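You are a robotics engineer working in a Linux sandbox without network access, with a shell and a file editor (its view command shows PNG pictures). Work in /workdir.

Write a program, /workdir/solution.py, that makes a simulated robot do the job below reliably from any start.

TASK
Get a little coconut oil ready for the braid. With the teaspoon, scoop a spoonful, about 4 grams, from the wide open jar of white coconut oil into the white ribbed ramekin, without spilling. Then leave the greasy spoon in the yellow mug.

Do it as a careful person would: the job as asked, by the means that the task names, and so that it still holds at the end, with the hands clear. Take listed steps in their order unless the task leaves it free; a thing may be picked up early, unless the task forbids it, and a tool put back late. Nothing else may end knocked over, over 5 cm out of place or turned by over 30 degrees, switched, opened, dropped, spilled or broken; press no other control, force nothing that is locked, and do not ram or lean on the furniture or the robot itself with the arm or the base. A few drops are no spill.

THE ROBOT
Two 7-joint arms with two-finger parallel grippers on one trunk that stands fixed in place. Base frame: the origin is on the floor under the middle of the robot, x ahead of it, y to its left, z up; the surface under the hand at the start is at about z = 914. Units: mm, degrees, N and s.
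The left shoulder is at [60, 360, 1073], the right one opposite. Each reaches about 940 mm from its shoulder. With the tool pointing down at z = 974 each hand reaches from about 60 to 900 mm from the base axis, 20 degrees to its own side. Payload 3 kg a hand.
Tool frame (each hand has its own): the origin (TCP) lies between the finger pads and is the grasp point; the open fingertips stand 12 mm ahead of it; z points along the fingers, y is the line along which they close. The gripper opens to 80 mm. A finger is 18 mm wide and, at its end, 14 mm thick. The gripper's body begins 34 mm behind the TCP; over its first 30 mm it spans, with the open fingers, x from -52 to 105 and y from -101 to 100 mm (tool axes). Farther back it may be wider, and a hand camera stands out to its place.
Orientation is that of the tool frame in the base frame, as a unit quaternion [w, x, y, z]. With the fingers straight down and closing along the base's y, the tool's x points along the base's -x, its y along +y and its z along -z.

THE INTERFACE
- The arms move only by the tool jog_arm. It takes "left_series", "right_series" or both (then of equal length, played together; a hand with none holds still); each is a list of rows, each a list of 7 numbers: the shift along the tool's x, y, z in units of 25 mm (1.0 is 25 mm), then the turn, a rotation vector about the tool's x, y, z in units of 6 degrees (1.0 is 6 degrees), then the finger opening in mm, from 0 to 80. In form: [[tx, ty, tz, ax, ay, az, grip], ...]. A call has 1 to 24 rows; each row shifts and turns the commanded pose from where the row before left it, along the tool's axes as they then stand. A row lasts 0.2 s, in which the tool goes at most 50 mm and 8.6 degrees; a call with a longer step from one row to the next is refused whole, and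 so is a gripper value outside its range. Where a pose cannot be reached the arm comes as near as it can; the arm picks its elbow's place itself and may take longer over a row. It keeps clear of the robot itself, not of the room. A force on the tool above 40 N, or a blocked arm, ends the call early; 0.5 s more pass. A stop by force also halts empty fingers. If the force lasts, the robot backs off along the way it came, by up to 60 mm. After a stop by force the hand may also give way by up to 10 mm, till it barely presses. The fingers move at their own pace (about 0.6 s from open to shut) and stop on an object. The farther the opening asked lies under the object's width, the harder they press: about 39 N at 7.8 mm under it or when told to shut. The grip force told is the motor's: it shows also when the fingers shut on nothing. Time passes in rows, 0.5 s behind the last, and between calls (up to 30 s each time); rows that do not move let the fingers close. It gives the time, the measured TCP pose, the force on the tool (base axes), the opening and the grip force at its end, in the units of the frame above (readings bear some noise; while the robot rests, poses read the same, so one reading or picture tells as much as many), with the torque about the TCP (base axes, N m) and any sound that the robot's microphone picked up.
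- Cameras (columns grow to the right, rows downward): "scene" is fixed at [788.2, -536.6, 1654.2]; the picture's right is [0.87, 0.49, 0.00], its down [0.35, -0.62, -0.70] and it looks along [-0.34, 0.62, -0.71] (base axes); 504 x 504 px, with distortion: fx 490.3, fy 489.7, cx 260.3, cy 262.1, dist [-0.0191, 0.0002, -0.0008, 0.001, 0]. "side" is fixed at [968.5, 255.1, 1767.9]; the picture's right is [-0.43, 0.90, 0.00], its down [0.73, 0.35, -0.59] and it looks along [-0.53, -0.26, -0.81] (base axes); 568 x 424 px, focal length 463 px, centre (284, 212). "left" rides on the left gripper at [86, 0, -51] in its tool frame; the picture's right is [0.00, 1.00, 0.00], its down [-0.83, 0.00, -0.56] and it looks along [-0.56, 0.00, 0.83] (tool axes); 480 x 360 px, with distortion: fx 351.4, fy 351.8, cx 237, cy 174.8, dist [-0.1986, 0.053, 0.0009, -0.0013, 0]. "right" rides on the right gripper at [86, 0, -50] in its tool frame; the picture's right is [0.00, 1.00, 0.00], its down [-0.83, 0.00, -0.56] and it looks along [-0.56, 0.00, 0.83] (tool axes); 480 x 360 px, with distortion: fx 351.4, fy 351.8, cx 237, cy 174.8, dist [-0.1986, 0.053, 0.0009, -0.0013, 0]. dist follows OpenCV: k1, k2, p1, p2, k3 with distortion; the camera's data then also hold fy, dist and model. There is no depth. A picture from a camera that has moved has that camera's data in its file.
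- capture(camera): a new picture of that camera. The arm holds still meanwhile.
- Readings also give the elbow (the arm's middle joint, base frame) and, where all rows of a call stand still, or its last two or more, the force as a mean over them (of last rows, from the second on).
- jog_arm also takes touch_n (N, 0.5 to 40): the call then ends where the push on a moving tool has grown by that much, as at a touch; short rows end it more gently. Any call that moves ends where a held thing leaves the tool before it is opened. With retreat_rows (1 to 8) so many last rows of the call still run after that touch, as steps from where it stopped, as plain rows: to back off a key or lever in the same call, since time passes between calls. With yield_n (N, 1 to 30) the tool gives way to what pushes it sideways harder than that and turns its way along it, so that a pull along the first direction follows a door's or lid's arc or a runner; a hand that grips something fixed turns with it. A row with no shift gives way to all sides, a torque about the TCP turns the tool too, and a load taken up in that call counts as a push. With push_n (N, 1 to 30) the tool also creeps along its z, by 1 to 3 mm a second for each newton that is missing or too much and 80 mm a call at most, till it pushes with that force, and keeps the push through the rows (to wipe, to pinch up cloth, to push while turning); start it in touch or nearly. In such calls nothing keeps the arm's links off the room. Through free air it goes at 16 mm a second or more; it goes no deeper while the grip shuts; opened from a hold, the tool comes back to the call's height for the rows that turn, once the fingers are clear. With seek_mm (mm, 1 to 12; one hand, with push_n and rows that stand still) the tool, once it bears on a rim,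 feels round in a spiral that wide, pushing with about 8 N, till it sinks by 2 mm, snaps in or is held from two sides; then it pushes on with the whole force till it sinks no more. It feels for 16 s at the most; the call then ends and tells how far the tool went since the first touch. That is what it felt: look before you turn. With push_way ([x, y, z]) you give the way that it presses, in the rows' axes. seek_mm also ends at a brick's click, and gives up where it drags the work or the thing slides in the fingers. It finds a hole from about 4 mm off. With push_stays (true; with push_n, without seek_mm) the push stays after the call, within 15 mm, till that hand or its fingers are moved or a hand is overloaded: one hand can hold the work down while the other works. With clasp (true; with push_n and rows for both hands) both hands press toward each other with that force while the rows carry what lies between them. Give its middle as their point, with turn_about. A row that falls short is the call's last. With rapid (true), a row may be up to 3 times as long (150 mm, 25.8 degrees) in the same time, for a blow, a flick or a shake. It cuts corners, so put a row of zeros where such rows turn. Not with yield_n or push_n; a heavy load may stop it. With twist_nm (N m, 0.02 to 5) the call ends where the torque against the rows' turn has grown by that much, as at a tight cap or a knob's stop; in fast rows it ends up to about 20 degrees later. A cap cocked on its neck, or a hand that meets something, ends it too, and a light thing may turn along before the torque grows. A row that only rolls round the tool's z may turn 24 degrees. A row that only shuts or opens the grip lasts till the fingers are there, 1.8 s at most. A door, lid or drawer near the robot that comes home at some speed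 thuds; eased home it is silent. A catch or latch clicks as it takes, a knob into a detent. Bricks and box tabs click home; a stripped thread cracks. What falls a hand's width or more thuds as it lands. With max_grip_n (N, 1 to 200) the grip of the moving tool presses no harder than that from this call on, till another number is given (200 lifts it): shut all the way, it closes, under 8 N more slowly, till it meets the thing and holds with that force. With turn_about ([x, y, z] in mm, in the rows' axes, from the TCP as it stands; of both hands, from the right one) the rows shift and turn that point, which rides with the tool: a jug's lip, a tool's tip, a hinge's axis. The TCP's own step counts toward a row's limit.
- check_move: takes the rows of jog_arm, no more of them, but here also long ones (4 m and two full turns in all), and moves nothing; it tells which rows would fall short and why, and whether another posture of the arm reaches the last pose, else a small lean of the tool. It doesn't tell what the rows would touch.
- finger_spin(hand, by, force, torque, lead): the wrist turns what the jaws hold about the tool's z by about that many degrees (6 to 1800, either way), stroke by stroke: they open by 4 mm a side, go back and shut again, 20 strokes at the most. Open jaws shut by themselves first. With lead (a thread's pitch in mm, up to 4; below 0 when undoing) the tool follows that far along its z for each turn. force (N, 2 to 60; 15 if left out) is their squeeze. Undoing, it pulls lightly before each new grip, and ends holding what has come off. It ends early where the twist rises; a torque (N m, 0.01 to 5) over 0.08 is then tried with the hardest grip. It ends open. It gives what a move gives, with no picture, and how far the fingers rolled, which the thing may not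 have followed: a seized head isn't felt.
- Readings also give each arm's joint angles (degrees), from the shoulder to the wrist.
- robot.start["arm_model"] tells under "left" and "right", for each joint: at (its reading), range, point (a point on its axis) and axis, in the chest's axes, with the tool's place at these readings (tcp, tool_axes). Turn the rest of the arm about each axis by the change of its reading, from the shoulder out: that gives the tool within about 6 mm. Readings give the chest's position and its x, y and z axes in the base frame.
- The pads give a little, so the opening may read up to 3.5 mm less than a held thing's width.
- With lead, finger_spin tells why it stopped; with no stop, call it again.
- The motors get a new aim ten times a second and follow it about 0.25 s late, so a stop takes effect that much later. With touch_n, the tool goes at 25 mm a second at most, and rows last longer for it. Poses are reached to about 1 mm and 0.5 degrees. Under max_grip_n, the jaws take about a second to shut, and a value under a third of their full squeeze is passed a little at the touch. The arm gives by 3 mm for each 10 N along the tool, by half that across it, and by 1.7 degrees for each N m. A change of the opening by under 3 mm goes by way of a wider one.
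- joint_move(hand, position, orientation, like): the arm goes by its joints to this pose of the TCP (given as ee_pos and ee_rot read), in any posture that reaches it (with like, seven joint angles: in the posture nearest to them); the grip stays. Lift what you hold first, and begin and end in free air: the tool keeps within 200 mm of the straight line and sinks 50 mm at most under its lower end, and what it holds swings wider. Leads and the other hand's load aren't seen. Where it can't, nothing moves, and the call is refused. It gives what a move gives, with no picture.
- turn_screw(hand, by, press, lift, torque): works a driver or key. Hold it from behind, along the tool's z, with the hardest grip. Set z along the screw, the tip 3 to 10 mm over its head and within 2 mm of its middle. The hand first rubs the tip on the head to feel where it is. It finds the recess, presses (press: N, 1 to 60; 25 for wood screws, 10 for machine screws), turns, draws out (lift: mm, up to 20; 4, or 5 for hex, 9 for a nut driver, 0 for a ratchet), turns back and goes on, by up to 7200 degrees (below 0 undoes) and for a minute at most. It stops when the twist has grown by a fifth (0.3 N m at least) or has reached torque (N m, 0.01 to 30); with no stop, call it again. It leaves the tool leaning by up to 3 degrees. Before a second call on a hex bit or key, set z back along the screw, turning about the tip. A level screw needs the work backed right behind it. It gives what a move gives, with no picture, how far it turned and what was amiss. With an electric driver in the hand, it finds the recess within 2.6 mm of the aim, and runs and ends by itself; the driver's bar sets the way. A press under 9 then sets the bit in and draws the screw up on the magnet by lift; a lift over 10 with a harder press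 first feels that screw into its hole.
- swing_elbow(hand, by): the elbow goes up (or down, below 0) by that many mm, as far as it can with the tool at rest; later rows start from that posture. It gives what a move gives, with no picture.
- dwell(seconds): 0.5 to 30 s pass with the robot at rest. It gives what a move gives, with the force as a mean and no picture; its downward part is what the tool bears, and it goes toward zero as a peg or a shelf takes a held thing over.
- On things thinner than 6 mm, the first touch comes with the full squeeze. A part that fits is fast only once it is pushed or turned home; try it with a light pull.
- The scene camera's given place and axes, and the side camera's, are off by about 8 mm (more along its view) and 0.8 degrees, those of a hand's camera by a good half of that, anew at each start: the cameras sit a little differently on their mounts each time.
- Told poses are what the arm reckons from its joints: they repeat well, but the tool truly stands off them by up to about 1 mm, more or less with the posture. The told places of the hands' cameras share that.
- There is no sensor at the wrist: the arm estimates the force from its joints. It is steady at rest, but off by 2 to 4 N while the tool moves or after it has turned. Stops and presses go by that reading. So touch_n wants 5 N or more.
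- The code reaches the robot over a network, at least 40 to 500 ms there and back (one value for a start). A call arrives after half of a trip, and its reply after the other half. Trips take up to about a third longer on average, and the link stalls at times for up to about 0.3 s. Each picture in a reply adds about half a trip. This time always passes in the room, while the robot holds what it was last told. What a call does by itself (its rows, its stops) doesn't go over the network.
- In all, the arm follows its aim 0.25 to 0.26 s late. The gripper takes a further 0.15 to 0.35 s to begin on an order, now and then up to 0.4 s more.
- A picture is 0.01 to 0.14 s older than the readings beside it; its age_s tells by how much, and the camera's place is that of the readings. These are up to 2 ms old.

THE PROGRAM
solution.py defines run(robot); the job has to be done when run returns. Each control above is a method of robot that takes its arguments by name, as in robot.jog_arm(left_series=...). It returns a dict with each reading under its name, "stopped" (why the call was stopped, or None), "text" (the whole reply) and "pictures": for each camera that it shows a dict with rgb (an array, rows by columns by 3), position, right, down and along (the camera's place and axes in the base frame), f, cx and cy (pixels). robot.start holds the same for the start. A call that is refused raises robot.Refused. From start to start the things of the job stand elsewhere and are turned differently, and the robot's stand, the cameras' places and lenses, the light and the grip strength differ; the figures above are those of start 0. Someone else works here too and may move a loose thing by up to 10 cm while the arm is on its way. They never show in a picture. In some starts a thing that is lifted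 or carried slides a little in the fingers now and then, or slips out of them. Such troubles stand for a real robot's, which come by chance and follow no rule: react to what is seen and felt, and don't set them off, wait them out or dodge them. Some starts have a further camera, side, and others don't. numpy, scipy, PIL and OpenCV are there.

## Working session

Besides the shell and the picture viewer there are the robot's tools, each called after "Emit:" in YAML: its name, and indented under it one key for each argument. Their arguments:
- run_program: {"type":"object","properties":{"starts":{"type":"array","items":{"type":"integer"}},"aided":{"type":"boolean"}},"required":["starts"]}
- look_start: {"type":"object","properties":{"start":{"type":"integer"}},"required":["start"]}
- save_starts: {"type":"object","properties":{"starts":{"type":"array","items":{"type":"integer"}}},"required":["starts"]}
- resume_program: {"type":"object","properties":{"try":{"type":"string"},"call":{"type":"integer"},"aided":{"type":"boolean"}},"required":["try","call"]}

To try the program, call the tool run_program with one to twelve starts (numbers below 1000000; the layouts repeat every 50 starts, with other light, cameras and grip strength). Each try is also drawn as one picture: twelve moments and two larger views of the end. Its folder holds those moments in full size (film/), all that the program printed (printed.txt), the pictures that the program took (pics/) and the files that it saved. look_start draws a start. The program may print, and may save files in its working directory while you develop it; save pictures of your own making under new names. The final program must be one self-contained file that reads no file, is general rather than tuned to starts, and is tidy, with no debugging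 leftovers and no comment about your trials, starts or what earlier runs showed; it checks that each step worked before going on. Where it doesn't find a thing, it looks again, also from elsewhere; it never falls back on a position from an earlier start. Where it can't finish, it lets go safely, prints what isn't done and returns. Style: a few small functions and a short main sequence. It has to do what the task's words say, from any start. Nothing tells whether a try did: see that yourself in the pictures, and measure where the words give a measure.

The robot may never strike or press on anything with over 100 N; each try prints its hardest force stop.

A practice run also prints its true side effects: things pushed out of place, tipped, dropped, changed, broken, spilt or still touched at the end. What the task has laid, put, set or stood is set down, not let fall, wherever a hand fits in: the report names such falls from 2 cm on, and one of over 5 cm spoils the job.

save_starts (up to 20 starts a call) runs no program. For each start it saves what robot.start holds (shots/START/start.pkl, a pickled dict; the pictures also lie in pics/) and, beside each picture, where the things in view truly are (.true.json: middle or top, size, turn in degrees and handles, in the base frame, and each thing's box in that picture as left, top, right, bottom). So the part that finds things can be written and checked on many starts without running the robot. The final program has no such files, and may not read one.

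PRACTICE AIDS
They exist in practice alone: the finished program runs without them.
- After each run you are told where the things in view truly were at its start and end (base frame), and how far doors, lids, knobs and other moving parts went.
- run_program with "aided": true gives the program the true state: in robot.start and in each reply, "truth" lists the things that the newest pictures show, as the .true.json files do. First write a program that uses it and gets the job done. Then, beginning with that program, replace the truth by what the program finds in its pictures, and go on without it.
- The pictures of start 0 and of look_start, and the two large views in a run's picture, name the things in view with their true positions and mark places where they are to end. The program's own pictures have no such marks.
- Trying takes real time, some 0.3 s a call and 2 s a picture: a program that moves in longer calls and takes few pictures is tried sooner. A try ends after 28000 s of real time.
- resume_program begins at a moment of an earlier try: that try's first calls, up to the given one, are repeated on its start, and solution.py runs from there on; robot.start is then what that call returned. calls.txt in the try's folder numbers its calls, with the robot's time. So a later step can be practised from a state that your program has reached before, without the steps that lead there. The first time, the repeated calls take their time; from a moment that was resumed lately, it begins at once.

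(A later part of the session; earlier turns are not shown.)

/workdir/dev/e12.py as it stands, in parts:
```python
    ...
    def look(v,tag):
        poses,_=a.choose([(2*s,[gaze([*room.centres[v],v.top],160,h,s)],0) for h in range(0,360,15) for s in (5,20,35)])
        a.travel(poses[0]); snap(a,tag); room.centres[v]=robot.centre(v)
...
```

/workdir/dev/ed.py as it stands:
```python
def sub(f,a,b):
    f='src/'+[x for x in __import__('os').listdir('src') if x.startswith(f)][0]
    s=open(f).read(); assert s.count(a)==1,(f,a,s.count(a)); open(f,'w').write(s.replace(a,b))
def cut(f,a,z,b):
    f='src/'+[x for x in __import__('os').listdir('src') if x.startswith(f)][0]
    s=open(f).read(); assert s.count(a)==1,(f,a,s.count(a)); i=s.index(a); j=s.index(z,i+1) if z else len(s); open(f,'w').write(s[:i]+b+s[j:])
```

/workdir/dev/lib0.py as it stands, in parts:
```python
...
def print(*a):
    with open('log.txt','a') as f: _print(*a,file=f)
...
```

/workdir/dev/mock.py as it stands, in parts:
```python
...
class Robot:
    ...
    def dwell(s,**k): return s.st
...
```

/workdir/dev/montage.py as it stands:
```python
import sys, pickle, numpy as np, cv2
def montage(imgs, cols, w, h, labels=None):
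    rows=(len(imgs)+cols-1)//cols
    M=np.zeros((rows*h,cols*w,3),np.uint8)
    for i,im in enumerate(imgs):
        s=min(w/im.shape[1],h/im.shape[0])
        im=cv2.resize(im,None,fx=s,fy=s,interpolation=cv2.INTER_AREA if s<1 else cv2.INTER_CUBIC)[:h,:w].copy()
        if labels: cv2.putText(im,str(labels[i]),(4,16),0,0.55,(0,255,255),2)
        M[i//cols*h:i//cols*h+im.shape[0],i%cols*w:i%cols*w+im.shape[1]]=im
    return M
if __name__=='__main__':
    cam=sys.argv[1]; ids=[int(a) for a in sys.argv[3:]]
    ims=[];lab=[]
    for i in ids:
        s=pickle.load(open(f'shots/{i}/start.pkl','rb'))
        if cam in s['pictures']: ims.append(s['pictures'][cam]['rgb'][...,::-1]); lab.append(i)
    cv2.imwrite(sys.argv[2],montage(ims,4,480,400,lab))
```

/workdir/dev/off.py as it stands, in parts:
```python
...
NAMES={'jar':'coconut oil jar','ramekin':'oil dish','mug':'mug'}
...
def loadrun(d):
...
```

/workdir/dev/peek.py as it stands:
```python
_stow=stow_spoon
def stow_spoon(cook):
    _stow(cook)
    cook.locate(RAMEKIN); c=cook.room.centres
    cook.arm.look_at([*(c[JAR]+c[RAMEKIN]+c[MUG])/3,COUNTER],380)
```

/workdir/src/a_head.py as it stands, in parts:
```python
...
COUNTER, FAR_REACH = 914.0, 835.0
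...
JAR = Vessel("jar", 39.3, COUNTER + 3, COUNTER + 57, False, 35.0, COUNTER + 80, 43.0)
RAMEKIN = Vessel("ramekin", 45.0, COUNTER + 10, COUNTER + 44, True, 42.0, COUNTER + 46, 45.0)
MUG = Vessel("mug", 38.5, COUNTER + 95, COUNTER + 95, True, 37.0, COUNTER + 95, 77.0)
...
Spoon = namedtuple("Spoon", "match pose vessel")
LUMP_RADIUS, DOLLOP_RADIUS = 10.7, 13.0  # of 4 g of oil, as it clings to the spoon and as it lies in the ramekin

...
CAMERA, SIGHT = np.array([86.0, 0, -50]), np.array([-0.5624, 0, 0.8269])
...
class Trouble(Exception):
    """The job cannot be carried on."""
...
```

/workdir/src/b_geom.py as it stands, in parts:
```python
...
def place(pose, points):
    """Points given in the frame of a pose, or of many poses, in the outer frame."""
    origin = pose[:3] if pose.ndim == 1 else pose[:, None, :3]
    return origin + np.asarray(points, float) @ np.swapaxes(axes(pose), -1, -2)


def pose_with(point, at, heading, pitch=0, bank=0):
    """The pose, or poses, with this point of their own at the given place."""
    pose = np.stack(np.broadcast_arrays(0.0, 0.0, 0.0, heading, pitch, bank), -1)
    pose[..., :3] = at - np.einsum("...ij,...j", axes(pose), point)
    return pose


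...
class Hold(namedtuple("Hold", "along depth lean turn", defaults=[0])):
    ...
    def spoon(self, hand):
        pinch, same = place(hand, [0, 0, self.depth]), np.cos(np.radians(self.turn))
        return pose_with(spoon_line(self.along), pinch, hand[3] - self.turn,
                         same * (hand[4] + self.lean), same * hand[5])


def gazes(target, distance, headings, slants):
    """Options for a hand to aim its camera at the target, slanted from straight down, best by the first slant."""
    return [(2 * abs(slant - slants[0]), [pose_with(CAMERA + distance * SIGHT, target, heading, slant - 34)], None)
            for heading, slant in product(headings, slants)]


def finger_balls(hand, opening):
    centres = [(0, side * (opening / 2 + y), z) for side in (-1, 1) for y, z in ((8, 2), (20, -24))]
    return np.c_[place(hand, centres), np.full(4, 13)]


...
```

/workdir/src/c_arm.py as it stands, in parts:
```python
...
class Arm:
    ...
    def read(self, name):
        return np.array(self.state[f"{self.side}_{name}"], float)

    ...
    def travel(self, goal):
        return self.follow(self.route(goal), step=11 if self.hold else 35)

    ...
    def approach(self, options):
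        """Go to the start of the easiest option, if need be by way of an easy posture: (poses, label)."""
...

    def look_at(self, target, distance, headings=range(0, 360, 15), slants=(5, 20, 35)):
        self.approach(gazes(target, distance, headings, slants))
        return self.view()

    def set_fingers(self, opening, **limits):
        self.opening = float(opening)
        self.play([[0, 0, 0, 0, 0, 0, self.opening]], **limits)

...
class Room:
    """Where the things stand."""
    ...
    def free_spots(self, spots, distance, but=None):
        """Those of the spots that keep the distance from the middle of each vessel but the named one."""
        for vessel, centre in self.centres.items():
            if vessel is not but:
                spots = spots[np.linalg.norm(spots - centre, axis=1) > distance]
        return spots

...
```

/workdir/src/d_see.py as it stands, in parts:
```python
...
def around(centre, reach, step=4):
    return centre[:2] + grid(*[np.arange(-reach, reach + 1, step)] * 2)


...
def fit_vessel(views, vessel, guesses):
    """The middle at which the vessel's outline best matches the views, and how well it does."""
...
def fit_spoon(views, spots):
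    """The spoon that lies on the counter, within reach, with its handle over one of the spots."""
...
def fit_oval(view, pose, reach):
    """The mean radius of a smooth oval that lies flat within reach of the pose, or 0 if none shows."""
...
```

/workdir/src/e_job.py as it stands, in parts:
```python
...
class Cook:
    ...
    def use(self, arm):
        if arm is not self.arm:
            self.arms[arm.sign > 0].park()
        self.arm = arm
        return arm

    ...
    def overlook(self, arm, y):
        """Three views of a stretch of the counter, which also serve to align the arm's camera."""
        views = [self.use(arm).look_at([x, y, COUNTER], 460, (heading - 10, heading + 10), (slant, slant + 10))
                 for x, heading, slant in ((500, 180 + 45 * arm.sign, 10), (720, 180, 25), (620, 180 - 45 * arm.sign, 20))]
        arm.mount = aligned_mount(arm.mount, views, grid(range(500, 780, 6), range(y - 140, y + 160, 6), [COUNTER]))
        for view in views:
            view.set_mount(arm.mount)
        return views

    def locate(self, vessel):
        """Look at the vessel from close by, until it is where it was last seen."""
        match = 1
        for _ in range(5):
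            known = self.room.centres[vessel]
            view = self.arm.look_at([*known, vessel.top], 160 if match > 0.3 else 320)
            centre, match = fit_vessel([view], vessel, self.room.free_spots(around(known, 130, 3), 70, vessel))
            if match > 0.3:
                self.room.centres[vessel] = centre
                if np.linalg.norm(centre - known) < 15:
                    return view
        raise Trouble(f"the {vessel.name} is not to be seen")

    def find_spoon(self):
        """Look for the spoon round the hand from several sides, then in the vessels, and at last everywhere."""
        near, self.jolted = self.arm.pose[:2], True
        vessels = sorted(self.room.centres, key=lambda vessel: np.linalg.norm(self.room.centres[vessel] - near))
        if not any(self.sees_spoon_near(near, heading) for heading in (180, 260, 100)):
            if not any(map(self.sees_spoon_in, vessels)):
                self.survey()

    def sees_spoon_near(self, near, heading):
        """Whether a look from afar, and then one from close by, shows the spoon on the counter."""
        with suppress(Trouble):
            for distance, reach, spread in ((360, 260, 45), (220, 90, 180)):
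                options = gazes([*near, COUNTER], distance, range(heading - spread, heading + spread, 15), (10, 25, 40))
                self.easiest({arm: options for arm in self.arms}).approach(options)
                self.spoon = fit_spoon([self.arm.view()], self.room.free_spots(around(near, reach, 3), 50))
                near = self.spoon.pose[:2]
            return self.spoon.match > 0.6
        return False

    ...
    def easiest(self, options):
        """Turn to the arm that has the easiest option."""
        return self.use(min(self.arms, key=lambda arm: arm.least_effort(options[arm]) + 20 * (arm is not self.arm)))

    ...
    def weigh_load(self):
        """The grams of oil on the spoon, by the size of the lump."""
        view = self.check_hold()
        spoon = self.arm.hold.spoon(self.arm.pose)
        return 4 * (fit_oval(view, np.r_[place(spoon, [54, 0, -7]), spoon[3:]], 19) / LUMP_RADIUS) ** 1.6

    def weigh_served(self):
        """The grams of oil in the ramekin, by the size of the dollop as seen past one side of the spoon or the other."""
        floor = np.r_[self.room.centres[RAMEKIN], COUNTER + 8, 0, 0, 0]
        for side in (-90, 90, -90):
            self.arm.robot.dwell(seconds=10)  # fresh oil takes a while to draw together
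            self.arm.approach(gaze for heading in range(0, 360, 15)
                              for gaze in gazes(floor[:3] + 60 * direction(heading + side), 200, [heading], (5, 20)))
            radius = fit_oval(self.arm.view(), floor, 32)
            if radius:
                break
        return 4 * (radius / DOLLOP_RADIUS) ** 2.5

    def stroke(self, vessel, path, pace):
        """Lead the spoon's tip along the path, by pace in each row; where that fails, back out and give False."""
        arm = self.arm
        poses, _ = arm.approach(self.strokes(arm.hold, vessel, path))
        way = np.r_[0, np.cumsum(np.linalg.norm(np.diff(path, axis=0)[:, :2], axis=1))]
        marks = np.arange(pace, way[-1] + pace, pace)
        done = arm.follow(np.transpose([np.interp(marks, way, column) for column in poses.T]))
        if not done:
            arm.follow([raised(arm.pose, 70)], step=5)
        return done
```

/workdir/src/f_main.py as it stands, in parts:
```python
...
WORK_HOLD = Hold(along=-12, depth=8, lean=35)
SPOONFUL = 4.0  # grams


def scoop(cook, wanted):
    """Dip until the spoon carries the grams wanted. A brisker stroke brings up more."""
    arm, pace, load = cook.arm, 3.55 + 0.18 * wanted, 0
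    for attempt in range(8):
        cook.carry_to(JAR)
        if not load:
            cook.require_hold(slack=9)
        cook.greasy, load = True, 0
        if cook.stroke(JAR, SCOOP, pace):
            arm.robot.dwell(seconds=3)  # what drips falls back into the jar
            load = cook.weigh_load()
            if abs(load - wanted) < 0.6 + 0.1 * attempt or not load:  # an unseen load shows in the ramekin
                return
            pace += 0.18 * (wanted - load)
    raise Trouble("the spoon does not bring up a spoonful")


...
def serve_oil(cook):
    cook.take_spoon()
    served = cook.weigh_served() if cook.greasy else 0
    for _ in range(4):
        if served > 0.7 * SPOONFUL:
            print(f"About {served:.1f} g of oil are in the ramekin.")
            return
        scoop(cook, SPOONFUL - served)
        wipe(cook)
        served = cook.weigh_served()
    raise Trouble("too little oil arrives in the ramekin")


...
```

Emit:
resume_program:
  try: "030_start17"
  call: 87
  aided: true

```text
start 17: the program ran to its end; ended at 164 s after 1 calls; force stops 0; side effects: spilled 4 ml or g; spoon is still touched; something was spilt; picture: runs/033_start17/film.png
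truly, at the start (base frame, mm): teaspoon middle [559.0, 113.0, 921.0], turned 143.0 degrees; coconut oil jar middle [517.0, -37.0, 954.0], turned 46.0 degrees; oil dish middle [778.0, -56.0, 937.0], turned -126.0 degrees; mug middle [817.0, -269.0, 961.0], turned 137.0 degrees; pizza key middle [553.0, -398.0, 1092.0], slid to -0.0 (shut 0.0, open 2.0); potato key middle [574.0, -398.0, 1092.0], slid to -0.0 (shut 0.0, open 2.0); veg key middle [553.0, -398.0, 1078.0], slid to -0.0 (shut 0.0, open 2.0); popcorn key middle [595.0, -398.0, 1092.0], slid to -0.0 (shut 0.0, open 2.0); plate key middle [574.0, -398.0, 1078.0], slid to -0.0 (shut 0.0, open 2.0); melt key middle [553.0, -398.0, 1064.0], slid to -0.0 (shut 0.0, open 2.0); drink key middle [595.0, -398.0, 1078.0], slid to -0.0 (shut 0.0, open 2.0); soften key middle [574.0, -398.0, 1064.0], slid to -0.0 (shut 0.0, open 2.0); one minute key middle [553.0, -398.0, 1050.0], slid to -0.0 (shut 0.0, open 2.0); reheat key middle [595.0, -398.0, 1064.0], slid to -0.0 (shut 0.0, open 2.0); thirty second key middle [574.0, -398.0, 1050.0], slid to -0.0 (shut 0.0, open 2.0); ten second key middle [595.0, -398.0, 1050.0], slid to -0.0 (shut 0.0, open 2.0)
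truly, at the end (base frame, mm): teaspoon middle [756.0, -34.0, 1023.0], turned -45.0 degrees; coconut oil jar middle [517.0, -37.0, 954.0], turned 46.0 degrees; oil dish middle [778.0, -56.0, 937.0], turned -126.0 degrees; mug middle [817.0, -269.0, 961.0], turned 137.0 degrees; oil brush middle [970.0, 165.0, 918.0], turned -177.0 degrees; microwave door middle [800.0, -411.0, 1055.0], turned to -0.0 degrees (shut 0.0, open 100.0); one key middle [595.0, -398.0, 1030.0], slid to -0.0 (shut 0.0, open 2.0); ten second key middle [595.0, -398.0, 1050.0], slid to -0.0 (shut 0.0, open 2.0); four key middle [595.0, -398.0, 1016.0], slid to -0.0 (shut 0.0, open 2.0); reheat key middle [595.0, -398.0, 1064.0], slid to -0.0 (shut 0.0, open 2.0); seven key middle [594.0, -398.0, 1000.0], slid to -0.0 (shut 0.0, open 2.0); drink key middle [595.0, -398.0, 1078.0], slid to -0.0 (shut 0.0, open 2.0); stop key middle [594.0, -398.0, 985.0], slid to -0.0 (shut 0.0, open 2.0); coconut oil lump middle [995.0, 275.0, 930.0]; popcorn key middle [595.0, -398.0, 1092.0], slid to -0.0 (shut 0.0, open 2.0); melting dish middle [995.0, 275.0, 929.0], turned -180.0 degrees
truly, parts that move: pizza key slides from 0 (shut) to 2 (open) mm: -0 at the start, -0 to -0 on the way, -0 at the end; potato key slides from 0 (shut) to 2 (open) mm: -0 at the start, -0 to -0 on the way, -0 at the end; veg key slides from 0 (shut) to 2 (open) mm: -0 at the start, -0 to -0 on the way, -0 at the end; popcorn key slides from 0 (shut) to 2 (open) mm: -0 at the start, -0 to -0 on the way, -0 at the end; plate key slides from 0 (shut) to 2 (open) mm: -0 at the start, -0 to -0 on the way, -0 at the end; melt key slides from 0 (shut) to 2 (open) mm: -0 at the start, -0 to -0 on the way, -0 at the end; drink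 key slides from 0 (shut) to 2 (open) mm: -0 at the start, -0 to -0 on the way, -0 at the end; soften key slides from 0 (shut) to 2 (open) mm: -0 at the start, -0 to -0 on the way, -0 at the end
```

```bash
cd /workdir; cat src/*.py > solution.py
```

```text
(no output)
```

```bash
cd /workdir && python - <<'E'
exec(open('dev/ed.py').read())
cut('b','def gazes','def finger_balls','''def gazes(target, distance, headings=range(0, 360, 15), slants=(5, 20, 35), aside=0):
    """Options for a hand to aim its camera at or beside the target, slanted from straight down, best by the first slant."""
    focus = CAMERA + distance * SIGHT + [0, aside, 0]
    return [(2 * abs(slant - slants[0]), [pose_with(focus, target, heading, slant - 34)], None)
            for heading, slant in product(headings, slants)]


''')
cut('c','    def look_at','    def set_fingers','''    def look(self, options):
        self.approach(options)
        return self.view()

''')
sub('c','step=11 if self.hold','step=16 if self.hold')
sub('e','self.use(arm).look_at([x, y, COUNTER], 460, (heading - 10, heading + 10), (slant, slant + 10))','self.use(arm).look(gazes([x, y, COUNTER], 460, (heading - 10, heading + 10), (slant, slant + 10)))')
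cut('e','    def locate','    def find_spoon','''    def locate(self, vessel):
        """Look at the vessel, if need be past the spoon and from farther off, until it is where it was last seen."""
        for distance, aside in 2 * ((160, 0), (200, 65), (200, -65), (320, 110)):
            known = self.room.centres[vessel]
            view = self.arm.look(gazes([*known, vessel.top], distance, aside=aside))
            centre, match = fit_vessel([view], vessel, self.room.free_spots(around(known, 130, 3), 70, vessel))
            if match > 0.4:
                self.room.centres[vessel] = centre
                if np.linalg.norm(centre - known) < 15:
                    return view
        raise Trouble(f"the {vessel.name} is not to be seen")

''')
sub('e','''                self.easiest({arm: options for arm in self.arms}).approach(options)
                self.spoon = fit_spoon([self.arm.view()], ''','''                view = self.easiest({arm: options for arm in self.arms}).look(options)
                self.spoon = fit_spoon([view], ''')
cut('e','    def weigh_served','    def stroke(','''    def weigh_served(self):
        """Roughly the grams of oil in the ramekin, by the size of the dollop as seen past either side of the spoon."""
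        floor = np.r_[self.room.centres[RAMEKIN], COUNTER + 8, 0, 0, 0]
        for aside in (-60, 60, -60, 60):
            view = self.arm.look(gazes(floor[:3], 200, slants=(5, 20), aside=aside))
            served = SPOONFUL * (fit_oval(view, floor, 32) / DOLLOP_RADIUS) ** 2
            if served > ENOUGH:
                break
            self.arm.robot.dwell(seconds=5)  # fresh oil takes a while to draw together
        return served

''')
sub('e','return 4 * (fit_oval(view, np.r_[place(spoon, [54, 0, -7]), spoon[3:]], 19) / LUMP_RADIUS) ** 1.6','return SPOONFUL * (fit_oval(view, np.r_[place(spoon, [54, 0, -7]), spoon[3:]], 19) / LUMP_RADIUS) ** 1.2')
sub('a','LUMP_RADIUS, DOLLOP_RADIUS = 10.7, 13.0  # of 4 g of oil, as it clings to the spoon and as it lies in the ramekin','''SPOONFUL, ENOUGH = 4.0, 2.4  # grams: what is asked for, and the least that a spoonful looks like in the ramekin
LUMP_RADIUS, DOLLOP_RADIUS = 10.4, 13.0  # of a spoonful, as it clings to the spoon and as it lies in the ramekin''')
sub('f','SPOONFUL = 4.0  # grams\n','')
sub('f','served > 0.7 * SPOONFUL','served > ENOUGH')
sub('f','< 0.6 + 0.1 * attempt','< 0.45 + 0.1 * attempt')
E
sed -i 's/cook.arm.look_at(\[\*(c\[JAR\]+c\[RAMEKIN\]+c\[MUG\])\/3,COUNTER\],380)/cook.arm.look(gazes([*(c[JAR]+c[RAMEKIN]+c[MUG])\/3,COUNTER],380))/' dev/peek.py; cat dev/peek.py
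cat > dev/t32.py <<'E'
exec(open('dev/off.py').read())
R={}
for d in sorted(glob.glob('runs/02[2-9]*')+glob.glob('runs/030*')):
    if not os.path.exists(d+'/data.pkl'): continue
    for e in loadrun(d):
        v={'locate_jar':JAR,'locate_ramekin':RAMEKIN,'weigh_served':RAMEKIN,'locate_mug':MUG}.get(e['tag'])
        if not v: continue
        room=Room(); room.centres={u:centre(e,u) for u in (JAR,RAMEKIN,MUG) if NAMES[u.name] in e['truth']}; c=room.centres[v]
        g=room.free_spots(around(c,130,3),70,v); dist=np.linalg.norm(g-c,axis=1)
        a,m=fit_vessel([e['view']],v,g[dist<8]); b,f=fit_vessel([e['view']],v,g[dist>20])
        R.setdefault((e['tag'],bool(e.get('hold'))),[]).append(f"{m:.2f}/{f:.2f}/{np.linalg.norm(a-c):.0f}"+('*' if np.linalg.norm(b-c)<8 else ''))
for k,v in R.items(): print(k,*sorted(v))
E
time python dev/t32.py
```

```text
_stow=stow_spoon
def stow_spoon(cook):
    _stow(cook)
    cook.locate(RAMEKIN); c=cook.room.centres
    cook.arm.look(gazes([*(c[JAR]+c[RAMEKIN]+c[MUG])/3,COUNTER],380))
('locate_jar', True) 0.43/0.19/3 0.53/0.28/2 0.53/0.36/2 0.54/0.20/3 0.55/0.20/1 0.55/0.23/2 0.56/0.20/3 0.57/0.22/2 0.57/0.22/2 0.57/0.23/3 0.57/0.26/3 0.58/0.58/3* 0.59/0.21/4 0.59/0.23/3 0.59/0.30/3 0.60/0.22/1 0.60/0.31/4 0.60/0.60/1* 0.61/0.23/5 0.62/0.21/2 0.64/0.20/2 0.64/0.24/5 0.65/0.21/6 0.66/0.20/2 0.69/0.17/1 0.69/0.26/0 0.70/0.23/1 0.71/0.24/1 0.71/0.25/1 0.72/0.24/1 0.72/0.32/2 0.74/0.28/1 0.74/0.29/4 0.74/0.31/3 0.74/0.34/2 0.78/0.32/2 0.80/0.22/2 0.80/0.31/0 0.80/0.31/1
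('locate_ramekin', True) 0.98/0.14/3 0.98/0.15/1 0.98/0.15/2 0.99/0.14/1 0.99/0.14/2 1.00/0.15/0 1.00/0.17/2 1.00/0.19/2 1.02/0.16/3 1.04/0.17/1 1.04/0.20/2 1.06/0.14/2
('locate_mug', True) 0.00/0.13/7 0.00/0.15/7 0.00/0.15/7 0.00/0.15/7 0.21/0.22/0 0.31/0.21/1 0.39/0.26/1 0.40/0.16/1 0.46/0.17/1 0.46/0.32/1 0.50/0.16/2 0.57/0.25/2 0.75/0.23/2 0.81/0.16/2 0.87/0.17/2 0.89/0.29/3 0.95/0.20/0
('locate_mug', False) 0.79/0.18/2 0.83/0.32/2 0.84/0.25/3 0.85/0.19/3 0.86/0.16/2 0.86/0.21/3 0.87/0.17/2 0.87/0.29/1 0.95/0.23/2 0.96/0.26/1 1.00/0.23/2
('locate_ramekin', False) 0.91/0.25/1 1.00/0.17/2 1.01/0.14/2 1.02/0.16/2 1.03/0.16/1 1.04/0.20/3 1.07/0.20/1
('weigh_served', True) 0.99/0.16/2 1.00/0.27/2 1.03/0.18/2 1.03/0.20/3 1.04/0.17/1 1.06/0.22/0 1.07/0.17/3
real	0m32.266s
user	0m26.715s
sys	0m5.215s
```

```bash
cd /workdir && sed -i 's/if match > 0.4:/if match > 0.42:/' src/e_job.py && cat > dev/peek.py <<'E'
_stow=stow_spoon
def stow_spoon(cook):
    _stow(cook)
    cook.locate(RAMEKIN); c=cook.room.centres
    with suppress(Trouble): cook.arm.look(gazes([*c[RAMEKIN],COUNTER+12],190,slants=(36,)))
    cook.arm.look(gazes([*(c[JAR]+c[RAMEKIN]+c[MUG])/3,COUNTER],380))
E
cat > dev/peek0.py <<'E'
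_scoop=scoop
def scoop(cook,wanted):
    if not cook.greasy:
        floor=np.r_[cook.room.centres[RAMEKIN],COUNTER+8,0,0,0]
        for aside in (-60,60): fit_oval(cook.arm.look(gazes(floor[:3],200,slants=(5,20),aside=aside)),floor,32)
    _scoop(cook,wanted)
E
python dev/mock.py n 0 11 17 | grep -v "^[AT]"; cat src/*.py dev/peek0.py dev/peek.py dev/dbg1.py > solution.py
```

```text
0 gL lL gR  right gap 9 span 690 twist 121 bend 41 t 110
11 gR  right gap 9 span 709 twist 143 bend 57 t 98
17 gR lR gR  right gap 9 span 718 twist 122 bend 57 t 111
```

Emit:
run_program:
  starts: [19,11,100,101,102,103]
  aided: true

```text
start 19: the program ran to its end; ended at 255 s after 141 calls; force stops 0; side effects: none; picture: runs/034_start19/film.png
truly, at the start (base frame, mm): teaspoon middle [638.0, 195.0, 921.0], turned -103.0 degrees; coconut oil jar middle [449.0, -212.0, 954.0], turned -172.0 degrees; oil dish middle [494.0, -55.0, 937.0], turned 113.0 degrees; mug middle [732.0, -101.0, 961.0], turned 13.0 degrees; pizza key middle [503.0, -448.0, 1092.0], slid to -0.0 (shut 0.0, open 2.0); potato key middle [524.0, -448.0, 1092.0], slid to -0.0 (shut 0.0, open 2.0); popcorn key middle [545.0, -448.0, 1092.0], slid to -0.0 (shut 0.0, open 2.0); veg key middle [503.0, -448.0, 1078.0], slid to -0.0 (shut 0.0, open 2.0); plate key middle [524.0, -448.0, 1078.0], slid to -0.0 (shut 0.0, open 2.0); drink key middle [545.0, -448.0, 1078.0], slid to -0.0 (shut 0.0, open 2.0); melt key middle [502.0, -448.0, 1064.0], slid to -0.0 (shut 0.0, open 2.0); soften key middle [524.0, -448.0, 1064.0], slid to -0.0 (shut 0.0, open 2.0); reheat key middle [545.0, -448.0, 1064.0], slid to -0.0 (shut 0.0, open 2.0); thirty second key middle [524.0, -448.0, 1050.0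], slid to -0.0 (shut 0.0, open 2.0); one minute key middle [502.0, -448.0, 1050.0], slid to -0.0 (shut 0.0, open 2.0); ten second key middle [545.0, -448.0, 1050.0], slid to -0.0 (shut 0.0, open 2.0)
truly, at the end (base frame, mm): teaspoon middle [725.0, -112.0, 980.0], turned 149.0 degrees; coconut oil jar middle [449.0, -212.0, 954.0], turned -172.0 degrees; oil dish middle [494.0, -55.0, 937.0], turned 113.0 degrees; mug middle [732.0, -101.0, 961.0], turned 13.0 degrees; pizza key middle [503.0, -448.0, 1092.0], slid to -0.0 (shut 0.0, open 2.0); veg key middle [503.0, -448.0, 1078.0], slid to -0.0 (shut 0.0, open 2.0); potato key middle [524.0, -448.0, 1092.0], slid to -0.0 (shut 0.0, open 2.0); melt key middle [502.0, -448.0, 1064.0], slid to -0.0 (shut 0.0, open 2.0); popcorn key middle [545.0, -448.0, 1092.0], slid to -0.0 (shut 0.0, open 2.0); door release button middle [523.0, -446.0, 956.0], slid to -0.0 (shut 0.0, open 5.0); harbour picture middle [413.0, -837.0, 1355.0], turned 180.0 degrees
truly, parts that move: pizza key slides from 0 (shut) to 2 (open) mm: -0 at the start, -0 to -0 on the way, -0 at the end; potato key slides from 0 (shut) to 2 (open) mm: -0 at the start, -0 to -0 on the way, -0 at the end; popcorn key slides from 0 (shut) to 2 (open) mm: -0 at the start, -0 to -0 on the way, -0 at the end; veg key slides from 0 (shut) to 2 (open) mm: -0 at the start, -0 to -0 on the way, -0 at the end; plate key slides from 0 (shut) to 2 (open) mm: -0 at the start, -0 to -0 on the way, -0 at the end; drink key slides from 0 (shut) to 2 (open) mm: -0 at the start, -0 to -0 on the way, -0 at the end; melt key slides from 0 (shut) to 2 (open) mm: -0 at the start, -0 to -0 on the way, -0 at the end; soften key slides from 0 (shut) to 2 (open) mm: -0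 at the start, -0 to -0 on the way, -0 at the end
About 3.0 g of oil are in the ramekin.
The spoon is in the mug.

start 11: the program ran to its end; ended at 414 s after 212 calls; force stops 0; side effects: none; picture: runs/034_start11/film.png
truly, at the start (base frame, mm): teaspoon middle [665.0, 192.0, 921.0], turned 114.0 degrees; coconut oil jar middle [614.0, -159.0, 954.0], turned 120.0 degrees; oil dish middle [820.0, -18.0, 937.0], turned 76.0 degrees; mug middle [756.0, -227.0, 961.0], turned 44.0 degrees; popcorn key middle [595.0, -348.0, 1092.0], slid to -0.0 (shut 0.0, open 2.0); potato key middle [574.0, -348.0, 1092.0], slid to -0.0 (shut 0.0, open 2.0); pizza key middle [553.0, -348.0, 1092.0], slid to -0.0 (shut 0.0, open 2.0); drink key middle [595.0, -348.0, 1078.0], slid to -0.0 (shut 0.0, open 2.0); plate key middle [574.0, -348.0, 1078.0], slid to -0.0 (shut 0.0, open 2.0); veg key middle [553.0, -348.0, 1078.0], slid to -0.0 (shut 0.0, open 2.0); reheat key middle [595.0, -348.0, 1064.0], slid to -0.0 (shut 0.0, open 2.0); soften key middle [574.0, -348.0, 1064.0], slid to -0.0 (shut 0.0, open 2.0); melt key middle [552.0, -348.0, 1064.0], slid to -0.0 (shut 0.0, open 2.0); ten second key middle [595.0, -348.0, 1050.0], slid to -0.0 (shut 0.0, open 2.0); thirty second key middle [574.0, -348.0, 1050.0], slid to -0.0 (shut 0.0, open 2.0); one minute key middle [552.0, -348.0, 1050.0], slid to -0.0 (shut 0.0, open 2.0)
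truly, at the end (base frame, mm): teaspoon middle [750.0, -252.0, 981.0], turned 121.0 degrees; coconut oil jar middle [614.0, -159.0, 954.0], turned 120.0 degrees; oil dish middle [820.0, -18.0, 937.0], turned 76.0 degrees; mug middle [756.0, -227.0, 961.0], turned 44.0 degrees; pizza key middle [553.0, -348.0, 1092.0], slid to -0.0 (shut 0.0, open 2.0); veg key middle [553.0, -348.0, 1078.0], slid to -0.0 (shut 0.0, open 2.0); potato key middle [574.0, -348.0, 1092.0], slid to -0.0 (shut 0.0, open 2.0); melt key middle [552.0, -348.0, 1064.0], slid to -0.0 (shut 0.0, open 2.0); plate key middle [574.0, -348.0, 1078.0], slid to -0.0 (shut 0.0, open 2.0); one minute key middle [552.0, -348.0, 1050.0], slid to -0.0 (shut 0.0, open 2.0); popcorn key middle [595.0, -348.0, 1092.0], slid to -0.0 (shut 0.0, open 2.0); soften key middle [574.0, -348.0, 1064.0], slid to -0.0 (shut 0.0, open 2.0); drink key middle [595.0, -348.0, 1078.0], slid to -0.0 (shut 0.0, open 2.0); thirty second key middle [574.0, -348.0, 1050.0], slid to -0.0 (shut 0.0, open 2.0); reheat key middle [595.0, -348.0, 1064.0], slid to -0.0 (shut 0.0, open 2.0); harbour picture middle [463.0, -737.0, 1355.0], turned 180.0 degrees
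truly, parts that move: popcorn key slides from 0 (shut) to 2 (open) mm: -0 at the start, -0 to -0 on the way, -0 at the end; potato key slides from 0 (shut) to 2 (open) mm: -0 at the start, -0 to -0 on the way, -0 at the end; pizza key slides from 0 (shut) to 2 (open) mm: -0 at the start, -0 to -0 on the way, -0 at the end; drink key slides from 0 (shut) to 2 (open) mm: -0 at the start, -0 to -0 on the way, -0 at the end; plate key slides from 0 (shut) to 2 (open) mm: -0 at the start, -0 to -0 on the way, -0 at the end; veg key slides from 0 (shut) to 2 (open) mm: -0 at the start, -0 to -0 on the way, -0 at the end; reheat key slides from 0 (shut) to 2 (open) mm: -0 at the start, -0 to -0 on the way, -0 at the end; soften key slides from 0 (shut) to 2 (open) mm: -0 at the start, -0 to -0 on the way, -0 at the end
About 5.3 g of oil are in the ramekin.
The spoon is in the mug.

start 100: the program ran to its end; ended at 154 s after 93 calls; force stops 0; side effects: none; picture: runs/034_start100/film.png
truly, at the start (base frame, mm): teaspoon middle [614.0, 263.0, 921.0], turned -166.0 degrees; coconut oil jar middle [437.0, -127.0, 954.0], turned 156.0 degrees; oil dish middle [645.0, -184.0, 937.0], turned 72.0 degrees; mug middle [769.0, -40.0, 961.0], turned -62.0 degrees; pizza key middle [503.0, -398.0, 1092.0], slid to -0.0 (shut 0.0, open 2.0); potato key middle [524.0, -398.0, 1092.0], slid to -0.0 (shut 0.0, open 2.0); popcorn key middle [545.0, -398.0, 1092.0], slid to -0.0 (shut 0.0, open 2.0); veg key middle [503.0, -398.0, 1078.0], slid to -0.0 (shut 0.0, open 2.0); plate key middle [524.0, -398.0, 1078.0], slid to -0.0 (shut 0.0, open 2.0); drink key middle [545.0, -398.0, 1078.0], slid to -0.0 (shut 0.0, open 2.0); melt key middle [502.0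, -398.0, 1064.0], slid to -0.0 (shut 0.0, open 2.0); soften key middle [524.0, -398.0, 1064.0], slid to -0.0 (shut 0.0, open 2.0); reheat key middle [545.0, -398.0, 1064.0], slid to -0.0 (shut 0.0, open 2.0); one minute key middle [502.0, -398.0, 1050.0], slid to -0.0 (shut 0.0, open 2.0); thirty second key middle [524.0, -398.0, 1050.0], slid to -0.0 (shut 0.0, open 2.0); ten second key middle [545.0, -398.0, 1050.0], slid to -0.0 (shut 0.0, open 2.0)
truly, at the end (base frame, mm): teaspoon middle [764.0, -11.0, 981.0], turned -100.0 degrees; coconut oil jar middle [437.0, -127.0, 954.0], turned 156.0 degrees; oil dish middle [645.0, -184.0, 937.0], turned 72.0 degrees; mug middle [769.0, -40.0, 961.0], turned -62.0 degrees; pizza key middle [503.0, -398.0, 1092.0], slid to -0.0 (shut 0.0, open 2.0); veg key middle [503.0, -398.0, 1078.0], slid to -0.0 (shut 0.0, open 2.0); potato key middle [524.0, -398.0, 1092.0], slid to -0.0 (shut 0.0, open 2.0); melt key middle [502.0, -398.0, 1064.0], slid to -0.0 (shut 0.0, open 2.0); plate key middle [524.0, -398.0, 1078.0], slid to -0.0 (shut 0.0, open 2.0); popcorn key middle [545.0, -398.0, 1092.0], slid to -0.0 (shut 0.0, open 2.0); one minute key middle [502.0, -398.0, 1050.0], slid to -0.0 (shut 0.0, open 2.0); soften key middle [524.0, -398.0, 1064.0], slid to -0.0 (shut 0.0, open 2.0); drink key middle [545.0, -398.0, 1078.0], slid to -0.0 (shut 0.0, open 2.0); thirty second key middle [524.0, -398.0, 1050.0], slid to -0.0 (shut 0.0, open 2.0); reheat key middle [545.0, -398.0, 1064.0], slid to -0.0 (shut 0.0, open 2.0); ten second key middle [545.0, -398.0, 1050.0], slid to -0.0 (shut 0.0, open 2.0)
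truly, parts that move: pizza key slides from 0 (shut) to 2 (open) mm: -0 at the start, -0 to -0 on the way, -0 at the end; potato key slides from 0 (shut) to 2 (open) mm: -0 at the start, -0 to -0 on the way, -0 at the end; popcorn key slides from 0 (shut) to 2 (open) mm: -0 at the start, -0 to -0 on the way, -0 at the end; veg key slides from 0 (shut) to 2 (open) mm: -0 at the start, -0 to -0 on the way, -0 at the end; plate key slides from 0 (shut) to 2 (open) mm: -0 at the start, -0 to -0 on the way, -0 at the end; drink key slides from 0 (shut) to 2 (open) mm: -0 at the start, -0 to -0 on the way, -0 at the end; melt key slides from 0 (shut) to 2 (open) mm: -0 at the start, -0 to -0 on the way, -0 at the end; soften key slides from 0 (shut) to 2 (open) mm: -0 at the start, -0 to -0 on the way, -0 at the end
About 4.6 g of oil are in the ramekin.
The spoon is in the mug.

start 101: the program ran to its end; ended at 216 s after 111 calls; force stops 0; side effects: none; picture: runs/034_start101/film.png
truly, at the start (base frame, mm): teaspoon middle [577.0, 419.0, 921.0], turned -85.0 degrees; coconut oil jar middle [426.0, -108.0, 954.0], turned -68.0 degrees; oil dish middle [529.0, 11.0, 937.0], turned -175.0 degrees; mug middle [611.0, -145.0, 961.0], turned 152.0 degrees; microwave door middle [700.0, -411.0, 1055.0], turned to -0.0 degrees (shut 0.0, open 100.0); door release button middle [473.0, -396.0, 956.0], slid to -0.0 (shut 0.0, open 5.0); microwave middle [659.0, -569.0, 1049.0], turned 180.0 degrees; glass turntable middle [698.0, -575.0, 959.0], turned to 0.0 degrees (shut 0.0, open 360.0)
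truly, at the end (base frame, mm): teaspoon middle [616.0, -147.0, 981.0], turned -28.0 degrees; coconut oil jar middle [426.0, -108.0, 954.0], turned -68.0 degrees; oil dish middle [529.0, 11.0, 937.0], turned -175.0 degrees; mug middle [611.0, -145.0, 961.0], turned 152.0 degrees; pizza key middle [453.0, -398.0, 1092.0], slid to -0.0 (shut 0.0, open 2.0); potato key middle [474.0, -398.0, 1092.0], slid to -0.0 (shut 0.0, open 2.0); veg key middle [453.0, -398.0, 1078.0], slid to -0.0 (shut 0.0, open 2.0); plate key middle [474.0, -398.0, 1078.0], slid to -0.0 (shut 0.0, open 2.0); popcorn key middle [495.0, -398.0, 1092.0], slid to -0.0 (shut 0.0, open 2.0); melt key middle [452.0, -398.0, 1064.0], slid to -0.0 (shut 0.0, open 2.0); drink key middle [495.0, -398.0, 1078.0], slid to -0.0 (shut 0.0, open 2.0); soften key middle [474.0, -398.0, 1064.0], slid to -0.0 (shut 0.0, open 2.0); one minute key middle [452.0, -398.0, 1050.0], slid to -0.0 (shut 0.0, open 2.0); reheat key middle [495.0, -398.0, 1064.0], slid to -0.0 (shut 0.0, open 2.0); thirty second key middle [474.0, -398.0, 1050.0], slid to -0.0 (shut 0.0, open 2.0); ten second key middle [495.0, -398.0, 1050.0], slid to -0.0 (shut 0.0, open 2.0)
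truly, parts that move: microwave door turns from 0 (shut) to 100 (open) degrees: -0 at the start, -0 to -0 on the way, -0 at the end; door release button slides from 0 (shut) to 5 (open) mm: -0 at the start, -0 to -0 on the way, -0 at the end; glass turntable turns from 0 (shut) to 360 (open) degrees: 0 at the start, 0 to 0 on the way, 0 at the end; pizza key slides from 0 (shut) to 2 (open) mm: -0 at the start, -0 to -0 on the way, -0 at the end; veg key slides from 0 (shut) to 2 (open) mm: -0 at the start, -0 to -0 on the way, -0 at the end; melt key slides from 0 (shut) to 2 (open) mm: -0 at the start, -0 to -0 on the way, -0 at the end; one minute key slides from 0 (shut) to 2 (open) mm: -0 at the start, -0 to -0 on the way, -0 at the end; nine key slides from 0 (shut) to 2 (open) mm: -0 at the start, -0 to -0 on the way, -0 at the end
About 3.4 g of oil are in the ramekin.
The spoon is in the mug.

start 102: the program ran to its end; ended at 189 s after 133 calls; force stops 0; side effects: something was spilt; picture: runs/034_start102/film.png
truly, at the start (base frame, mm): teaspoon middle [467.0, 276.0, 921.0], turned 50.0 degrees; coconut oil jar middle [645.0, 59.0, 954.0], turned 109.0 degrees; oil dish middle [628.0, -73.0, 937.0], turned 137.0 degrees; mug middle [654.0, -219.0, 961.0], turned -63.0 degrees; popcorn key middle [545.0, -348.0, 1092.0], slid to -0.0 (shut 0.0, open 2.0); potato key middle [524.0, -348.0, 1092.0], slid to -0.0 (shut 0.0, open 2.0); drink key middle [545.0, -348.0, 1078.0], slid to -0.0 (shut 0.0, open 2.0); pizza key middle [503.0, -348.0, 1092.0], slid to -0.0 (shut 0.0, open 2.0); plate key middle [524.0, -348.0, 1078.0], slid to -0.0 (shut 0.0, open 2.0); reheat key middle [545.0, -348.0, 1064.0], slid to -0.0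 (shut 0.0, open 2.0); veg key middle [503.0, -348.0, 1078.0], slid to -0.0 (shut 0.0, open 2.0); soften key middle [524.0, -348.0, 1064.0], slid to -0.0 (shut 0.0, open 2.0); ten second key middle [545.0, -348.0, 1050.0], slid to -0.0 (shut 0.0, open 2.0); melt key middle [502.0, -348.0, 1064.0], slid to -0.0 (shut 0.0, open 2.0); thirty second key middle [524.0, -348.0, 1050.0], slid to -0.0 (shut 0.0, open 2.0); one minute key middle [502.0, -348.0, 1050.0], slid to -0.0 (shut 0.0, open 2.0)
truly, at the end (base frame, mm): teaspoon middle [634.0, -195.0, 981.0], turned -31.0 degrees; coconut oil jar middle [645.0, 59.0, 954.0], turned 109.0 degrees; oil dish middle [628.0, -73.0, 937.0], turned 137.0 degrees; mug middle [654.0, -219.0, 961.0], turned -63.0 degrees; pizza key middle [503.0, -348.0, 1092.0], slid to -0.0 (shut 0.0, open 2.0); veg key middle [503.0, -348.0, 1078.0], slid to -0.0 (shut 0.0, open 2.0); potato key middle [524.0, -348.0, 1092.0], slid to -0.0 (shut 0.0, open 2.0); melt key middle [502.0, -348.0, 1064.0], slid to -0.0 (shut 0.0, open 2.0); plate key middle [524.0, -348.0, 1078.0], slid to -0.0 (shut 0.0, open 2.0); popcorn key middle [545.0, -348.0, 1092.0], slid to -0.0 (shut 0.0, open 2.0); one minute key middle [502.0, -348.0, 1050.0], slid to -0.0 (shut 0.0, open 2.0); soften key middle [524.0, -348.0, 1064.0], slid to -0.0 (shut 0.0, open 2.0); drink key middle [545.0, -348.0, 1078.0], slid to -0.0 (shut 0.0, open 2.0); thirty second key middle [524.0, -348.0, 1050.0], slid to -0.0 (shut 0.0, open 2.0); reheat key middle [545.0, -348.0, 1064.0], slid to -0.0 (shut 0.0, open 2.0); ten second key middle [545.0, -348.0, 1050.0], slid to -0.0 (shut 0.0, open 2.0)
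truly, parts that move: popcorn key slides from 0 (shut) to 2 (open) mm: -0 at the start, -0 to -0 on the way, -0 at the end; potato key slides from 0 (shut) to 2 (open) mm: -0 at the start, -0 to -0 on the way, -0 at the end; drink key slides from 0 (shut) to 2 (open) mm: -0 at the start, -0 to -0 on the way, -0 at the end; pizza key slides from 0 (shut) to 2 (open) mm: -0 at the start, -0 to -0 on the way, -0 at the end; plate key slides from 0 (shut) to 2 (open) mm: -0 at the start, -0 to -0 on the way, -0 at the end; reheat key slides from 0 (shut) to 2 (open) mm: -0 at the start, -0 to -0 on the way, -0 at the end; veg key slides from 0 (shut) to 2 (open) mm: -0 at the start, -0 to -0 on the way, -0 at the end; soften key slides from 0 (shut) to 2 (open) mm: -0 at the start, -0 to -0 on the way, -0 at the end
About 2.5 g of oil are in the ramekin.
The spoon is in the mug.

start 103: the program ran to its end; ended at 160 s after 95 calls; force stops 0; side effects: none; picture: runs/034_start103/film.png
truly, at the start (base frame, mm): teaspoon middle [636.0, 366.0, 921.0], turned -32.0 degrees; coconut oil jar middle [729.0, -105.0, 954.0], turned 101.0 degrees; oil dish middle [592.0, -136.0, 937.0], turned 75.0 degrees; mug middle [771.0, -292.0, 961.0], turned 50.0 degrees; pizza key middle [553.0, -398.0, 1092.0], slid to -0.0 (shut 0.0, open 2.0); potato key middle [574.0, -398.0, 1092.0], slid to -0.0 (shut 0.0, open 2.0); popcorn key middle [595.0, -398.0, 1092.0], slid to -0.0 (shut 0.0, open 2.0); veg key middle [553.0, -398.0, 1078.0], slid to -0.0 (shut 0.0, open 2.0); plate key middle [574.0, -398.0, 1078.0], slid to -0.0 (shut 0.0, open 2.0); drink key middle [595.0, -398.0, 1078.0], slid to -0.0 (shut 0.0, open 2.0); melt key middle [552.0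, -398.0, 1064.0], slid to -0.0 (shut 0.0, open 2.0); soften key middle [574.0, -398.0, 1064.0], slid to -0.0 (shut 0.0, open 2.0); reheat key middle [595.0, -398.0, 1064.0], slid to -0.0 (shut 0.0, open 2.0); one minute key middle [552.0, -398.0, 1050.0], slid to -0.0 (shut 0.0, open 2.0); thirty second key middle [574.0, -398.0, 1050.0], slid to -0.0 (shut 0.0, open 2.0); ten second key middle [595.0, -398.0, 1050.0], slid to -0.0 (shut 0.0, open 2.0)
truly, at the end (base frame, mm): teaspoon middle [768.0, -316.0, 980.0], turned 130.0 degrees; coconut oil jar middle [729.0, -105.0, 954.0], turned 101.0 degrees; oil dish middle [592.0, -136.0, 937.0], turned 75.0 degrees; mug middle [771.0, -292.0, 961.0], turned 50.0 degrees; veg key middle [553.0, -398.0, 1078.0], slid to -0.0 (shut 0.0, open 2.0); plate key middle [574.0, -398.0, 1078.0], slid to -0.0 (shut 0.0, open 2.0); popcorn key middle [595.0, -398.0, 1092.0], slid to -0.0 (shut 0.0, open 2.0); drink key middle [595.0, -398.0, 1078.0], slid to -0.0 (shut 0.0, open 2.0); reheat key middle [595.0, -398.0, 1064.0], slid to -0.0 (shut 0.0, open 2.0); harbour picture middle [463.0, -787.0, 1355.0], turned 180.0 degrees; stop key middle [594.0, -398.0, 985.0], slid to -0.0 (shut 0.0, open 2.0); door release button middle [573.0, -396.0, 956.0], slid to -0.0 (shut 0.0, open 5.0)
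truly, parts that move: pizza key slides from 0 (shut) to 2 (open) mm: -0 at the start, -0 to -0 on the way, -0 at the end; potato key slides from 0 (shut) to 2 (open) mm: -0 at the start, -0 to -0 on the way, -0 at the end; popcorn key slides from 0 (shut) to 2 (open) mm: -0 at the start, -0 to -0 on the way, -0 at the end; veg key slides from 0 (shut) to 2 (open) mm: -0 at the start, -0 to -0 on the way, -0 at the end; plate key slides from 0 (shut) to 2 (open) mm: -0 at the start, -0 to -0 on the way, -0 at the end; drink key slides from 0 (shut) to 2 (open) mm: -0 at the start, -0 to -0 on the way, -0 at the end; melt key slides from 0 (shut) to 2 (open) mm: -0 at the start, -0 to -0 on the way, -0 at the end; soften key slides from 0 (shut) to 2 (open) mm: -0 at the start, -0 to -0 on the way, -0 at the end
About 4.0 g of oil are in the ramekin.
The spoon is in the mug.
```

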